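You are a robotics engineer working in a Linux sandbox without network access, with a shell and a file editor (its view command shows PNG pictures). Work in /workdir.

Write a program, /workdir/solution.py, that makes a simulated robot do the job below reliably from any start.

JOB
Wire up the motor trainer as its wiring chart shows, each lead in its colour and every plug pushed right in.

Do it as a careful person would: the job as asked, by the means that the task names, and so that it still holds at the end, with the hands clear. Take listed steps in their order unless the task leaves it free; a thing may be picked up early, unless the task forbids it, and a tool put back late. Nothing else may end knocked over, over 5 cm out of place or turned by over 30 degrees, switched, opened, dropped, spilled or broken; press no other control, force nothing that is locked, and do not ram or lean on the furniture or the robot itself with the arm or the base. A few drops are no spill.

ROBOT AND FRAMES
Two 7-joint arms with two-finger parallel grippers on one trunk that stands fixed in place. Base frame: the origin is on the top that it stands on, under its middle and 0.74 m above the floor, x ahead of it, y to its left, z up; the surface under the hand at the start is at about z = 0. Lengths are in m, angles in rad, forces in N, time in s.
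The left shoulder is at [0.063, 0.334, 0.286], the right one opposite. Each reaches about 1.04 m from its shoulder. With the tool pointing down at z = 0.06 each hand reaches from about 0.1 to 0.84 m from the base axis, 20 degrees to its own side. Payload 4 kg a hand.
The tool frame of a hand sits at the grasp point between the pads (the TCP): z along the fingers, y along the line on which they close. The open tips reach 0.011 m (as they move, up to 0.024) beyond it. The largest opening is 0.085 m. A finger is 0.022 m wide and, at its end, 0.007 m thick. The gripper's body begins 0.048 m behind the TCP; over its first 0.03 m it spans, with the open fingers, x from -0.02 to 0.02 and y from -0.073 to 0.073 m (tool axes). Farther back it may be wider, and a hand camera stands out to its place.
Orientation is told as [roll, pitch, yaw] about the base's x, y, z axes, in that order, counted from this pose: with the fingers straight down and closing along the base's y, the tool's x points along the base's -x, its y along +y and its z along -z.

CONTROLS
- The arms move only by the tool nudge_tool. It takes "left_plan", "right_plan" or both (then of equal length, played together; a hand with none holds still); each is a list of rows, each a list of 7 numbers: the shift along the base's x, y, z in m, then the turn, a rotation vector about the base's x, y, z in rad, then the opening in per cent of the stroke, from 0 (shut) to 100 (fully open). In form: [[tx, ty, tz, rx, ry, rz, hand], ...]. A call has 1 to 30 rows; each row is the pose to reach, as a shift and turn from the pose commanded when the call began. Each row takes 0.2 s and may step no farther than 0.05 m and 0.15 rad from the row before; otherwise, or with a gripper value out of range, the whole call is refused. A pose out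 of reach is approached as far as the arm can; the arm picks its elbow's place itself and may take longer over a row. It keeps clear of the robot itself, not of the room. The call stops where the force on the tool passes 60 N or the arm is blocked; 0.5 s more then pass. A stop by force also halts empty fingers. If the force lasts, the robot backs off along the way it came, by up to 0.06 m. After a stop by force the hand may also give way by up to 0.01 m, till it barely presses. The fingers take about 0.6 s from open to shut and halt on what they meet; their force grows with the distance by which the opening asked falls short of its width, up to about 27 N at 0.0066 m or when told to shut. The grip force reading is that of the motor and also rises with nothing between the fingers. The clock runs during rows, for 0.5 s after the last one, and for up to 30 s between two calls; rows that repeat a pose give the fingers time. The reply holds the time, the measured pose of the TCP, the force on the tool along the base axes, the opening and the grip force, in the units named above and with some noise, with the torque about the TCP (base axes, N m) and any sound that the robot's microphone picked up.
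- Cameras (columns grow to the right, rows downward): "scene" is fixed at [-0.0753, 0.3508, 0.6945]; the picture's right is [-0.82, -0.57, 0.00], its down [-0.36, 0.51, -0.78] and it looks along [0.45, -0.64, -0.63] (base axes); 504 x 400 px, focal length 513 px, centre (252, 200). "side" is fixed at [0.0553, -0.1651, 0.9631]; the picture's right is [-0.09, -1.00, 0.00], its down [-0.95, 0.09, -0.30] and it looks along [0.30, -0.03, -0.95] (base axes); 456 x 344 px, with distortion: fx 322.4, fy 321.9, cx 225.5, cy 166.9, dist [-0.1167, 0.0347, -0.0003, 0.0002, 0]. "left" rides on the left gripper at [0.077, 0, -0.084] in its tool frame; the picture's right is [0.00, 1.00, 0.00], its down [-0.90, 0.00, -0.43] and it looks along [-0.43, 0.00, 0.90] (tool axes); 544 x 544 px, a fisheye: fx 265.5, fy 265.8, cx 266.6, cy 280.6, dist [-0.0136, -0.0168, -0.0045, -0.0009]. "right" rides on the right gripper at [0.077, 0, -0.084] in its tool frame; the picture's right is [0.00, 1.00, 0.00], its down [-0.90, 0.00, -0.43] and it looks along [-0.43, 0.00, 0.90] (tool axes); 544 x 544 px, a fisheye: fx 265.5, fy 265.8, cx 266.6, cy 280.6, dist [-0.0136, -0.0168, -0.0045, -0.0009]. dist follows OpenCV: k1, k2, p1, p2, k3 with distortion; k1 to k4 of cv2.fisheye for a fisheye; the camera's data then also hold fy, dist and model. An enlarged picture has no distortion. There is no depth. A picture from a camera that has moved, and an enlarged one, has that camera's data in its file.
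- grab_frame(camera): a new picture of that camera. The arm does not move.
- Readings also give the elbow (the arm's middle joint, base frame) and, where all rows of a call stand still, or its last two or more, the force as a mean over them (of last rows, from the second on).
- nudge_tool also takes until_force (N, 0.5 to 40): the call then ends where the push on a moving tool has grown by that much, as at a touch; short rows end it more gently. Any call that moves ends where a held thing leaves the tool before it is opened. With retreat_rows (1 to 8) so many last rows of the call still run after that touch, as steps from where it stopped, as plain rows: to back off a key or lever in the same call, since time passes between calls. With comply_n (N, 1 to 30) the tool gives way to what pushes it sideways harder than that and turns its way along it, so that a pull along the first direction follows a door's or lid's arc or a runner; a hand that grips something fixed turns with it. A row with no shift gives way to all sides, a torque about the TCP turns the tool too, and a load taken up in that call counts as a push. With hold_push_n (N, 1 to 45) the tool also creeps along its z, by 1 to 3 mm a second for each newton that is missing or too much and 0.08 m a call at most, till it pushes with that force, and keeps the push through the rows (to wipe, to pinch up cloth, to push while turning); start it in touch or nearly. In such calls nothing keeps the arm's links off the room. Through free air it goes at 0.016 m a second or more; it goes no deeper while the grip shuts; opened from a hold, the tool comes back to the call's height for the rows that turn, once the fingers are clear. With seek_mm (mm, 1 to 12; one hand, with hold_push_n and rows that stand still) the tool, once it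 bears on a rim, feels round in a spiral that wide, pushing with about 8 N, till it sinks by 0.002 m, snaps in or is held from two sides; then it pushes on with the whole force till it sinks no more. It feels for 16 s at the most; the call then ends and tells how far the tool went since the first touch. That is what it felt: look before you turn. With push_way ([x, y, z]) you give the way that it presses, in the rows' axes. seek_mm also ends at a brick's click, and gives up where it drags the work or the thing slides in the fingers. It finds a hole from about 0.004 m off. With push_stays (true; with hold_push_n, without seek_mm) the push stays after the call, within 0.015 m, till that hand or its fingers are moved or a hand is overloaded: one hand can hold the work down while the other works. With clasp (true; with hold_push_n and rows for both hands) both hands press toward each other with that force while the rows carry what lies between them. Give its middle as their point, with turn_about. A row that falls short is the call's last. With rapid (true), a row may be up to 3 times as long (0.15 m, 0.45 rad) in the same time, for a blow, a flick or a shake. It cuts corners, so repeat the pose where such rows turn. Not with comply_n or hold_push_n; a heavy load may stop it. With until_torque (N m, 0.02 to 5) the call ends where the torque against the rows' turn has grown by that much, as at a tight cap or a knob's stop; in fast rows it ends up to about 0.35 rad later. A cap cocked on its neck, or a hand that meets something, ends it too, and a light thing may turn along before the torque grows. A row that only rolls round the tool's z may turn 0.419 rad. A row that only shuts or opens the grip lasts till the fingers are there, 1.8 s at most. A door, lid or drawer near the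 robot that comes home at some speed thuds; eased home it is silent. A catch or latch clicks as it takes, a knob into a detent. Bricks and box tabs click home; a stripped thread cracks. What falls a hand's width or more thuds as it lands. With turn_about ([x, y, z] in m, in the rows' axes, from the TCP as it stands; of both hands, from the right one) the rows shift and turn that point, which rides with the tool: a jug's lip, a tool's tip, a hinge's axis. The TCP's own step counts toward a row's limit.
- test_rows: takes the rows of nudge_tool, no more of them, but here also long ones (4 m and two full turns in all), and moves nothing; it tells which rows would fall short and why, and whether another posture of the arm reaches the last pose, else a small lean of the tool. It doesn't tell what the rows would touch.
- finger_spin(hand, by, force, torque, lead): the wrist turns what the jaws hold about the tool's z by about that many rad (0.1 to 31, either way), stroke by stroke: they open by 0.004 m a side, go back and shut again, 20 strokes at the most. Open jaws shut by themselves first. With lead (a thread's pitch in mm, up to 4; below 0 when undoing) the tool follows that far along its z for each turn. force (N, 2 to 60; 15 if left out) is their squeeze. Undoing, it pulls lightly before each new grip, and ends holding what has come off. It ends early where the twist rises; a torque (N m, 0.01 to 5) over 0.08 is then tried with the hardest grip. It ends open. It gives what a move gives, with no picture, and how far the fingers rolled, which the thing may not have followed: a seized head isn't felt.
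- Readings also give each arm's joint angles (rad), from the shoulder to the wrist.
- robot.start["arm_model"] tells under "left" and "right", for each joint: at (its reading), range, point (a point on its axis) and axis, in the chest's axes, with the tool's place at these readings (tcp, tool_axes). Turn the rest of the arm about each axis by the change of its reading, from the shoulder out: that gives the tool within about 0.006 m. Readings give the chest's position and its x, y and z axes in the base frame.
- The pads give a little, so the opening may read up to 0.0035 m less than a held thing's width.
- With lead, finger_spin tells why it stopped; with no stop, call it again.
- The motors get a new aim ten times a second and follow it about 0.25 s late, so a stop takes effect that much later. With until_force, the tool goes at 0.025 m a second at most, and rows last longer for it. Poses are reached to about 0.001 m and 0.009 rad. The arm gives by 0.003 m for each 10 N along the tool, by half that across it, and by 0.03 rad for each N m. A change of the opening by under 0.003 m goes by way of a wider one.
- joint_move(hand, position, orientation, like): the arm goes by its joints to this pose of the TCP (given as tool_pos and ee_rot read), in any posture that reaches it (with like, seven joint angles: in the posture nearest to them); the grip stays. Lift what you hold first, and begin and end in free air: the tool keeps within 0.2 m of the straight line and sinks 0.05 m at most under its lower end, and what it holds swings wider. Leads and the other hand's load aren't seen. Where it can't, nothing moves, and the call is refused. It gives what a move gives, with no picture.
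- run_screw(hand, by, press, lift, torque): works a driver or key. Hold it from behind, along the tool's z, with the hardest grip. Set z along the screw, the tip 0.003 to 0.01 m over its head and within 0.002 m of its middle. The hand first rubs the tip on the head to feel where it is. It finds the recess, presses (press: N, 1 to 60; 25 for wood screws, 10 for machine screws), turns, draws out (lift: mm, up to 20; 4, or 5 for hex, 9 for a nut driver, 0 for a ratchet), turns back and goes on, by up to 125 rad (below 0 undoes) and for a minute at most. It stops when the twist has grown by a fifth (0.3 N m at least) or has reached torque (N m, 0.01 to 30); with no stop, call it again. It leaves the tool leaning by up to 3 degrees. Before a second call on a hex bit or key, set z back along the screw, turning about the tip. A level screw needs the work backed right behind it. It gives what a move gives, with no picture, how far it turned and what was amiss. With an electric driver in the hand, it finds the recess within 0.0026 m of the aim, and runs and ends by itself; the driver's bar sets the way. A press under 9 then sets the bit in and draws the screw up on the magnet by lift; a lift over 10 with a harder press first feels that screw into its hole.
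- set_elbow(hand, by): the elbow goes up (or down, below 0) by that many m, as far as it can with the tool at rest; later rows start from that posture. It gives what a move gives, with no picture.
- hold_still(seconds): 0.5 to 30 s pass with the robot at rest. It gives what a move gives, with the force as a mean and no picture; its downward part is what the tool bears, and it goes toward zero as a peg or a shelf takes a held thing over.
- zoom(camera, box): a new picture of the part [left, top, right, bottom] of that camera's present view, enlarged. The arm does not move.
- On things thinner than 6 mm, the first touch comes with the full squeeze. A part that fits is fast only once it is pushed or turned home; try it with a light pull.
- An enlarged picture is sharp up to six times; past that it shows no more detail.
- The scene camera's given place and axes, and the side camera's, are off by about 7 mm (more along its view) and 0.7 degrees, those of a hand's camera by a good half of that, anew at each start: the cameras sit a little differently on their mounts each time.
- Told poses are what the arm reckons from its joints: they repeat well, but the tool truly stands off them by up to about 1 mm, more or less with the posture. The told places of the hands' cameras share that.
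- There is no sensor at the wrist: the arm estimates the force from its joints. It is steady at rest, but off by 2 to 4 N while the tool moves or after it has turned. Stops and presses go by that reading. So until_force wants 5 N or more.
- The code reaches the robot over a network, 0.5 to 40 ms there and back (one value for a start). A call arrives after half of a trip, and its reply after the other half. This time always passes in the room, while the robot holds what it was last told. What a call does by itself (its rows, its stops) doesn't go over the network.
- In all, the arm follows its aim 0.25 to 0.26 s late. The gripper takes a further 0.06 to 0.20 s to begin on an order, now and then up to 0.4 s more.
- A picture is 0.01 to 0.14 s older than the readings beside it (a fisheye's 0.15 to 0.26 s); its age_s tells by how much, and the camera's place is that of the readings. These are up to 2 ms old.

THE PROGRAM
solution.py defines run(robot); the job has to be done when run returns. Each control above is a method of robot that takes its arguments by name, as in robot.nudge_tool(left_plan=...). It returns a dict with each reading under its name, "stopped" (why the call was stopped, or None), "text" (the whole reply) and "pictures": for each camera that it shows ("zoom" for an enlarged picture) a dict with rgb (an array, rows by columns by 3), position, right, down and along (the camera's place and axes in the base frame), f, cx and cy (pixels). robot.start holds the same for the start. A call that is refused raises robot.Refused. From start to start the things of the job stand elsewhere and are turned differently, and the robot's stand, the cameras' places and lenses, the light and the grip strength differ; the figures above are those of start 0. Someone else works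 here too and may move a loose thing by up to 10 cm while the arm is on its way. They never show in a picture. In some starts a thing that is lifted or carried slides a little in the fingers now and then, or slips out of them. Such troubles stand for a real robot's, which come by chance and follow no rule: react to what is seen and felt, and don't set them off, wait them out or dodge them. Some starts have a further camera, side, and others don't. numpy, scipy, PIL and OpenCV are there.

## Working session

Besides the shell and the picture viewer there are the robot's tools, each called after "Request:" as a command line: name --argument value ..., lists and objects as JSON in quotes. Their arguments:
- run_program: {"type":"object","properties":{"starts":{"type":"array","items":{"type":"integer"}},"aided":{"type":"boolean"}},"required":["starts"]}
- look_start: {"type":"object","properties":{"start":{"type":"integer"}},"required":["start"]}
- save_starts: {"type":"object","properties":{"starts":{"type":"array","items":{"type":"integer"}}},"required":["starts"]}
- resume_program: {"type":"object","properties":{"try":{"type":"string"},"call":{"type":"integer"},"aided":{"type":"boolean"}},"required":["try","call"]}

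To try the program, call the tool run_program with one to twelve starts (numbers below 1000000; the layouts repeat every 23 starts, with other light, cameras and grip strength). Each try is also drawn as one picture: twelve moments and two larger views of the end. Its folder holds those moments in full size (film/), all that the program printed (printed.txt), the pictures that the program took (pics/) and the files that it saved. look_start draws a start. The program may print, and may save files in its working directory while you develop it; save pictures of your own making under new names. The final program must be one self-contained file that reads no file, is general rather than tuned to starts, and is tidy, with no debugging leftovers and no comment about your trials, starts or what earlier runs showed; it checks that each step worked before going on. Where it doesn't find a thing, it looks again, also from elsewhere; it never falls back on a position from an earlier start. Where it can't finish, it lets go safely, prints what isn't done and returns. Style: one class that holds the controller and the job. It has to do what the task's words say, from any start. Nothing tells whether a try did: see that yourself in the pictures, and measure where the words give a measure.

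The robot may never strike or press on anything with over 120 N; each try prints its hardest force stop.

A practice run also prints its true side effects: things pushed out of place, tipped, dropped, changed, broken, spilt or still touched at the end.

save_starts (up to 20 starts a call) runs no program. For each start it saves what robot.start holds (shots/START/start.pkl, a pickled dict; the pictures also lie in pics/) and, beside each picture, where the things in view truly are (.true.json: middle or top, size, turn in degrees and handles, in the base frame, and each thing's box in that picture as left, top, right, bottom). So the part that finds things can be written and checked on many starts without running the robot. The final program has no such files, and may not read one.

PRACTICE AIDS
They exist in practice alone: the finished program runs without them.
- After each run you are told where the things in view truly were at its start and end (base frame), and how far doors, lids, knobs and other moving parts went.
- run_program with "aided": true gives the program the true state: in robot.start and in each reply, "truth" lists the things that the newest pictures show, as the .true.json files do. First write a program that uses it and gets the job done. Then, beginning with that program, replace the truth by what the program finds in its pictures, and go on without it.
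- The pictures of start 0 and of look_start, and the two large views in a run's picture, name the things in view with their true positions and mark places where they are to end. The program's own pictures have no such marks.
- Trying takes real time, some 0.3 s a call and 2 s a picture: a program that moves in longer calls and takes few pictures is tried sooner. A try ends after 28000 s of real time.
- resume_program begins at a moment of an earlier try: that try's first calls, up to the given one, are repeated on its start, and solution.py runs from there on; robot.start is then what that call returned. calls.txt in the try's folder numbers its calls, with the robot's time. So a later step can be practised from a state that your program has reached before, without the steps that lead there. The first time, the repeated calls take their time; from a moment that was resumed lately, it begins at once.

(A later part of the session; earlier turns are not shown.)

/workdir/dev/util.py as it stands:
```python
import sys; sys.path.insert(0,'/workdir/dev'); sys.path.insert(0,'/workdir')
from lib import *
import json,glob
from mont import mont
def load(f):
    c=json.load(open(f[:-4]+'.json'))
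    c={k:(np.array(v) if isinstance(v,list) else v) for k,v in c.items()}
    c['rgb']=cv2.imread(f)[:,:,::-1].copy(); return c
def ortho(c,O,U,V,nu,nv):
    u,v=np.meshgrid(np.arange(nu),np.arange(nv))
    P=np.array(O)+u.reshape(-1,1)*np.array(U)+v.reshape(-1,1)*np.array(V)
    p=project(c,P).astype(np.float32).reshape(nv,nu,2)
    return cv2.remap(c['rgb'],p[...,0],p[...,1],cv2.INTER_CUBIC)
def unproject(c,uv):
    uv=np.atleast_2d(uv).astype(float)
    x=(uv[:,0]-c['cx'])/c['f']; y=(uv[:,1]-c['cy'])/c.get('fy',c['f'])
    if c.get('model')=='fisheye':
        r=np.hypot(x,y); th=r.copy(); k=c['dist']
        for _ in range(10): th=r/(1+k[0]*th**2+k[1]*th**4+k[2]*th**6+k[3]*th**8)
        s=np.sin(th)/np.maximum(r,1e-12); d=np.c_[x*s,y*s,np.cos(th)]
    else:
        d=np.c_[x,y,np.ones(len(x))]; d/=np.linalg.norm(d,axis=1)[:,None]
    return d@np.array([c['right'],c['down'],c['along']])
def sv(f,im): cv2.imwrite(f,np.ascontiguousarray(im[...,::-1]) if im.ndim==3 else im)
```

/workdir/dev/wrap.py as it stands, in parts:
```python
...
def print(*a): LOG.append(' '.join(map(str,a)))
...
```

```bash
cd /workdir && for s in 944492 863946 314097 196429 403931 514239; do echo == $s; grep -E "^MOVE|WAY|^setback|another" runs/027_start$s/log.txt | uniq | sed -e 's/, False//; s/, None//; s/\.0\b//g' | cut -c1-120 | awk '/^MOVE/{printf "%s", $0; next} {print " |" $0}' | sed -E 's/cost [0-9.]+ \([^)]*\) [0-9.]+s//' | head -16; done; grep -n "found" runs/027_start944492/log.txt | tail -2; grep -n "zoom" runs/027_start944492/log.txt | tail -3
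```

```text
== 944492
MOVE red [-74, 164] yaw 8 -> 12V hind 0.95  |  WAY 0.04 ('left', -0.004, 0) landing [0, 0]
MOVE blue [-56, 47] yaw -7 -> B hind 2.09  |  WAY 0.18 ('left', -0.004, 0) landing [0, 0]
MOVE red [-38, 101] yaw 0 -> V+ hind 0.37  |  WAY 0.03 ('left', -0.004, 0) landing [0, 0]
MOVE black [-137, 129] yaw 8 -> GND hind 0.85  |  WAY 0.43 ('left', -0.004, 0) landing [10, -5]
MOVE black [-143, 186] yaw 75 -> 0V hind 0.43  |  WAY 0.11 ('left', -0.004, 0) landing [0, 0]
MOVE yellow [-58, -127] yaw 8 -> A hind 4.58  |  WAY 0.55 ('left', -0.004, 0) landing [0, 0]
MOVE yellow [-52, -178] yaw -45 -> M2 hind 0.39  |  WAY 1.12 ('left', -0.004, -0.15) landing [0, 0]
 |setback: neither arm reaches a loose plug
== 863946
MOVE red [-74, 164] yaw 8 -> 12V hind 0.95  |  WAY 0.07 ('left', -0.004, 0) landing [0, 0]
MOVE blue [-61, -7] yaw -7 -> M1 hind 1.19  |  WAY 0.43 ('left', -0.004, 0) landing [0, 0]
MOVE blue [-50, 44] yaw 38 -> B hind 0.48  |  WAY 0.21 ('left', -0.004, 0) landing [0, 0]
MOVE red [-34, 101] yaw 0 -> V+ hind 0.37  |  WAY 0.04 ('left', -0.004, 0) landing [0, 0]
MOVE black [-136, 129] yaw 8 -> GND hind 0.80  |  WAY 0.46 ('left', -0.004, 0) landing [-0, -5]
MOVE black [-142, 186] yaw 75 -> 0V hind 0.43  |  WAY 0.11 ('left', -0.004, 0) landing [0, 0]
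MOVE yellow [-59, -127] yaw 8 -> A hind 0.83  |  WAY 0.57 ('left', -0.004, 0) landing [0, 0]
MOVE yellow [-53, -175] yaw -45 -> M2 hind 0.38  |  WAY 1.11 ('left', -0.004, -0.15) landing [0, 0]
== 314097
MOVE red [-79, 71] yaw -7 -> V+ hind 0.93  |  WAY 0.03 ('left', -0.004, 0) landing [0, 0]
MOVE red [-43, 135] yaw 8 -> 12V hind 0.62  |  WAY 0.04 ('left', -0.004, 0) landing [0, 0]
MOVE black [-145, 161] yaw 30 -> 0V hind 1.44  |  WAY 0.09 ('left', -0.004, 0) landing [0, 0]
MOVE black [-53, 65] yaw -7 -> GND hind 1.92  |  WAY 1.22 ('left', -0.004, 0) landing [-0, 16]
 |setback: the black plug isn't seen as it should lie between the fingers
MOVE black [-64, 14] yaw -37 -> GND hind 1.50  |  WAY 1.90 ('left', -0.001, 0) landing [18, 0]
MOVE yellow [-65, -126] yaw -30 -> A hind 2.15  |  WAY 0.24 ('left', -0.004, 0) landing [0, 0]
MOVE yellow [-89, -171] yaw -52 -> M2 hind 0.37  |  WAY 0.52 ('left', -0.004, 0) landing [0, 0]
MOVE blue [-74, -21] yaw -15 -> M1 hind 1.01  |  WAY 0.62 ('left', -0.004, 0) landing [0, -16]
MOVE blue [-65, 35] yaw 38 -> B hind 0.46  |  WAY 1.95 ('left', -0.013, 0) landing [-0, -22]
== 196429
MOVE red [-79, 71] yaw -8 -> V+ hind 0.93  |  WAY 0.03 ('left', -0.004, 0) landing [0, 0]
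MOVE red [-41, 134] yaw 7 -> 12V hind 0.63  |  WAY 0.04 ('left', -0.004, 0) landing [0, 0]
MOVE black [-145, 161] yaw 30 -> 0V hind 1.44  |  WAY 0.09 ('left', -0.004, 0) landing [0, 0]
MOVE black [-61, 72] yaw 172 -> GND hind 1.94  |  WAY 1.47 ('left', -0.004, 0) landing [0, 10]
MOVE blue [-67, 35] yaw -8 -> B hind 2.35  |  WAY 0.68 ('left', -0.004, 0) landing [-0, -22]
MOVE yellow [-92, -172] yaw -30 -> M2 hind 2.16  |  WAY 0.39 ('left', -0.004, 0) landing [0, 0]
MOVE yellow [-41, -120] yaw -23 -> A hind 4.06  |  WAY 0.83 ('left', -0.01, 0) landing [-12, -0]
 |setback: the yellow plug isn't seen as it should lie between the fingers
MOVE yellow [-64, -31] yaw -38 -> A hind 3.74  |  WAY 1.89 ('left', -0.01, -0.3) landing [0, 0]
MOVE blue [-28, -30] yaw 45 -> M1 hind 0.44  |  WAY 8.42 ('left', -0.039, -0.15, 1) landing [0, -22]
 |setback: the fingers don't hold the blue plug alone
MOVE blue [-31, -25] yaw 30 -> M1 hind 0.45  |  WAY 8.67 ('left', -0.039, 0, 1) landing [-0, -28]
 |setback: the blue plug had to be set aside first
MOVE blue [-85, -78] yaw -30 -> M1 hind 0.34  |  WAY 0.18 ('left', -0.004, 0) landing [0, 0]
== 403931
MOVE blue [-68, -52] yaw 0 -> B hind 0.62  |  WAY 0.09 ('left', -0.004, 0) landing [0, 0]
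MOVE blue [-58, -112] yaw -15 -> M1 hind 0.34  |  WAY 0.22 ('left', -0.004, 0) landing [0, 0]
MOVE yellow [-128, -142] yaw -15 -> A hind 0.93  |  WAY 0.21 ('left', -0.004, 0) landing [0, 0]
MOVE yellow [-133, -192] yaw -75 -> M2 hind 0.41  |  WAY 0.92 ('left', -0.004, -0.15) landing [0, 0]
MOVE red [-125, 23] yaw 8 -> V+ hind 1.37  |  WAY 0.04 ('left', -0.004, 0) landing [0, 0]
MOVE black [-43, 119] yaw 8 -> GND hind 1.08  |  WAY 0.39 ('left', -0.001, 0) landing [4, -0]
MOVE red [-67, 125] yaw 30 -> 12V hind 3.36  |  WAY 0.06 ('left', -0.004, 0) landing [0, 0]
MOVE black [-68, 156] yaw -157 -> 0V hind 0.37  |  WAY 7.60 ('right', 0.01, 0, 1) landing [12, -22]
 |setback: the black plug had to be set aside first
MOVE black [-86, 141] yaw 105 -> 0V hind 0.34  |  WAY 0.18 ('left', -0.004, 0) landing [4, -0]
 |the red plug in 12V gets another push
== 514239
MOVE blue [-68, -54] yaw -0 -> B hind 0.62  |  WAY 0.09 ('left', -0.004, 0) landing [0, 0]
MOVE blue [-59, -112] yaw -15 -> M1 hind 0.34  |  WAY 0.21 ('left', -0.004, 0) landing [0, 0]
MOVE yellow [-127, -144] yaw -15 -> A hind 0.93  |  WAY 0.22 ('left', -0.004, 0) landing [0, 0]
MOVE yellow [-134, -193] yaw -75 -> M2 hind 0.42  |  WAY 0.93 ('left', -0.004, 0) landing [0, 0]
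MOVE red [-127, 23] yaw 7 -> V+ hind 1.37  |  WAY 0.04 ('left', -0.004, 0) landing [0, 0]
MOVE black [-43, 119] yaw -0 -> GND hind 1.08  |  WAY 0.95 ('left', -0.001, 0) landing [14, 0]
MOVE black [-49, 170] yaw 37 -> 0V hind 1.95  |  WAY 0.07 ('left', -0.004, 0) landing [0, 0]
MOVE red [-65, 123] yaw 22 -> 12V hind 0.36  |  WAY 0.82 ('left', -0.004, 0) landing [-0, 16]
 |the black plug in GND gets another push
546:  found blue 0.97 [-34.0, -10.0] 
553:  found blue 0.96 [-34.0, -10.0] 
550:   #379 zoom
551:   #380 zoom
552:   #381 zoom
```

```bash
cd /workdir && awk '/WAY 1.22/{f=1} f{print; n++} n>17{exit}' runs/027_start314097/log.txt | sed -E "s/\('q'.*//" | cut -c1-170; echo; awk '/WAY 0.83/{f=1} f{print; n++} n>22{exit}' runs/027_start196429/log.txt | sed -E "s/\('q'.*//" | cut -c1-190
```

```text
  WAY 1.22 ('left', -0.004, 0.0, False, None) landing [-0.0, 16.0]
   #126 joint l t=207.7 [0.3308, -0.0275, 0.1404] [0.003, 0.0, -0.244] F [0.4, -0.5, 0.8] w 0.02  
   #127 nudge l t=209.2 [0.3346, -0.0122, 0.0733] [0.003, 0.0, -0.244] F [0.3, -0.8, 2.0] w 0.0   
   #128 nudge l t=211.2 [0.3349, -0.012, 0.0407] [0.003, 0.002, -0.244] F [-0.3, 0.4, -0.9] w 0.0 {'until_force': 6}  
   #129 nudge l t=212.5 [0.3307, -0.0273, 0.0405] [0.003, 0.0, -0.244] F [-0.5, 0.4, -1.2] w 0.0 {'until_force': 7}  
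   #130 nudge l t=213.6 [0.3308, -0.0271, 0.0404] [0.003, 0.0, -0.244] F [0.4, 0.9, -0.6] w 0.0195   
   #131 nudge l t=214.7 [0.3312, -0.0277, 0.0285] [-0.002, 0.0, -0.246] F [-1.0, 1.7, 0.5] w 0.02 {'until_force': 6}  
   #132 nudge l t=215.8 [0.331, -0.0279, 0.0286] [-0.002, 0.0, -0.248] F [-2.0, -1.3, 0.6] w 0.012   
  exit [0.0, -16.0]
   #133 nudge l t=218.7 [0.3477, -0.0668, 0.0594] [-0.005, 0.0, -0.002] F [-5.5, 0.0, 1.7] w 0.012   
   #134 nudge l t=219.8 [0.3476, -0.0668, 0.0592] [-0.005, 0.0, -0.002] F [-4.9, 0.4, 2.4] w 0.012   
   #135 zoom
  held black score 0.09 
setback: the black plug isn't seen as it should lie between the fingers
   #136 nudge l t=221.8 [0.2975, -0.0659, 0.0586] [-0.003, 0.0, 0.001] F [-1.3, 0.3, 0.2] w 0.012   
   #137 nudge l t=223.8 [0.2971, -0.0658, 0.0374] [-0.003, 0.002, 0.001] F [0.0, -0.1, 1.4] w 0.012 {'until_force': 6}  ["stopped in row 7 (left hand): the force on the t
   #138 nudge l t=225.1 [0.2974, -0.066, 0.0374] [-0.003, 0.002, 0.001] F [1.5, 0.1, 0.8] w 0.02   
   #139 nudge l t=226.4 [0.2966, -0.0655, 0.1398] [-0.005, 0.0, 0.001] F [0.2, 0.9, 0.3] w 0.02   

  WAY 0.83 ('left', -0.01, 0.0, False, None) landing [-12.0, -0.0]
   #217 joint l t=331.0 [0.3412, -0.2096, 0.1401] [0.002, 0.002, -0.347] F [1.9, 1.4, -1.7] w 0.02  
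   #218 nudge l t=333.3 [0.3288, -0.2058, 0.0734] [0.002, 0.002, -0.347] F [1.7, 2.5, -1.0] w 0.02   
   #219 nudge l t=335.6 [0.3286, -0.2058, 0.0276] [0.004, 0.002, -0.347] F [-1.3, 0.8, 1.8] w 0.02 {'until_force': 6}  
   #220 nudge l t=336.8 [0.3398, -0.2098, 0.0281] [0.002, 0.003, -0.349] F [-1.2, 0.2, -0.2] w 0.02 {'until_force': 7}  
   #221 nudge l t=337.9 [0.3403, -0.2095, 0.0283] [0.002, 0.002, -0.349] F [0.4, 0.3, -2.3] w 0.012   
  exit [-8.0, 8.0]
   #222 nudge l t=341.8 [0.3439, -0.1051, 0.0581] [-0.002, -0.002, -0.002] F [0.9, -2.5, -0.4] w 0.012   
   #223 nudge l t=343.0 [0.3439, -0.1051, 0.0585] [-0.002, -0.002, -0.002] F [1.0, -3.4, 0.9] w 0.012   
   #224 zoom
  held yellow score 0.75 
   #225 nudge l t=344.8 [0.3323, -0.1042, 0.0581] [-0.002, -0.002, -0.002] F [2.9, -1.4, -1.0] w 0.012   
   #226 zoom
  held yellow score 0.92 
   #227 nudge l t=346.4 [0.3278, -0.1046, 0.0566] [0.003, -0.092, -0.008] F [2.5, -0.7, -2.9] w 0.012   
   #228 zoom
  held yellow score 0.89 
  lineup hole [0.0, 0.5, 0.3] grip [-10.2, -0.0, 22.3] -> [-24.3, 0.2, 22.9] turn [0.0, 5.4, -0.7]
   #229 nudge l t=347.5 [0.3351, -0.1049, 0.0565] [0.003, -0.09, -0.016] F [2.4, -2.0, 0.0] w 0.012   
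   #230 nudge l t=349.9 [0.3432, -0.1047, 0.0557] [0.005, -0.082, -0.022] F [-0.6, 0.8, -1.4] w 0.012 {'until_force': 16}  ["stopped in row 9 (left hand): the force on the tool changed by as
   #231 nudge l t=363.9 [0.3804, -0.1001, 0.0504] [0.02, -0.071, -0.017] F [-2.5, 0.2, 0.2] w 0.012 {'seek_mm': 4}  ['the left tool went since the first touch: [0.0372, 0.0045, -0.0059]', 's
   #232 nudge l t=367.3 [0.3281, -0.1001, 0.0507] [0.019, -0.073, -0.019] F [0.8, 0.8, 2.4] w 0.012   
   #233 nudge l t=368.4 [0.3276, -0.1049, 0.0559] [0.0, -0.091, -0.016] F [-0.3, 0.7, -1.8] w 0.012   
```

```bash
cd /workdir && python3 dev/show.py 027_start314097 135 125 >/dev/null && cp v/a.png v/a1.png && python3 dev/show.py 027_start196429 224 226 228 234 && cp v/a.png v/a2.png && python3 -c "
import cv2,numpy as np
a=cv2.imread('v/a1.png');b=cv2.imread('v/a2.png')
print(a.shape,b.shape)
h=min(a.shape[0],b.shape[0])
o=np.hstack([cv2.resize(x,(int(x.shape[1]*800/x.shape[0]),800)) for x in (a,b)])
cv2.imwrite('v/a.png',o)"
```

```text
(1088, 1088, 3) (1088, 1088, 3)
```

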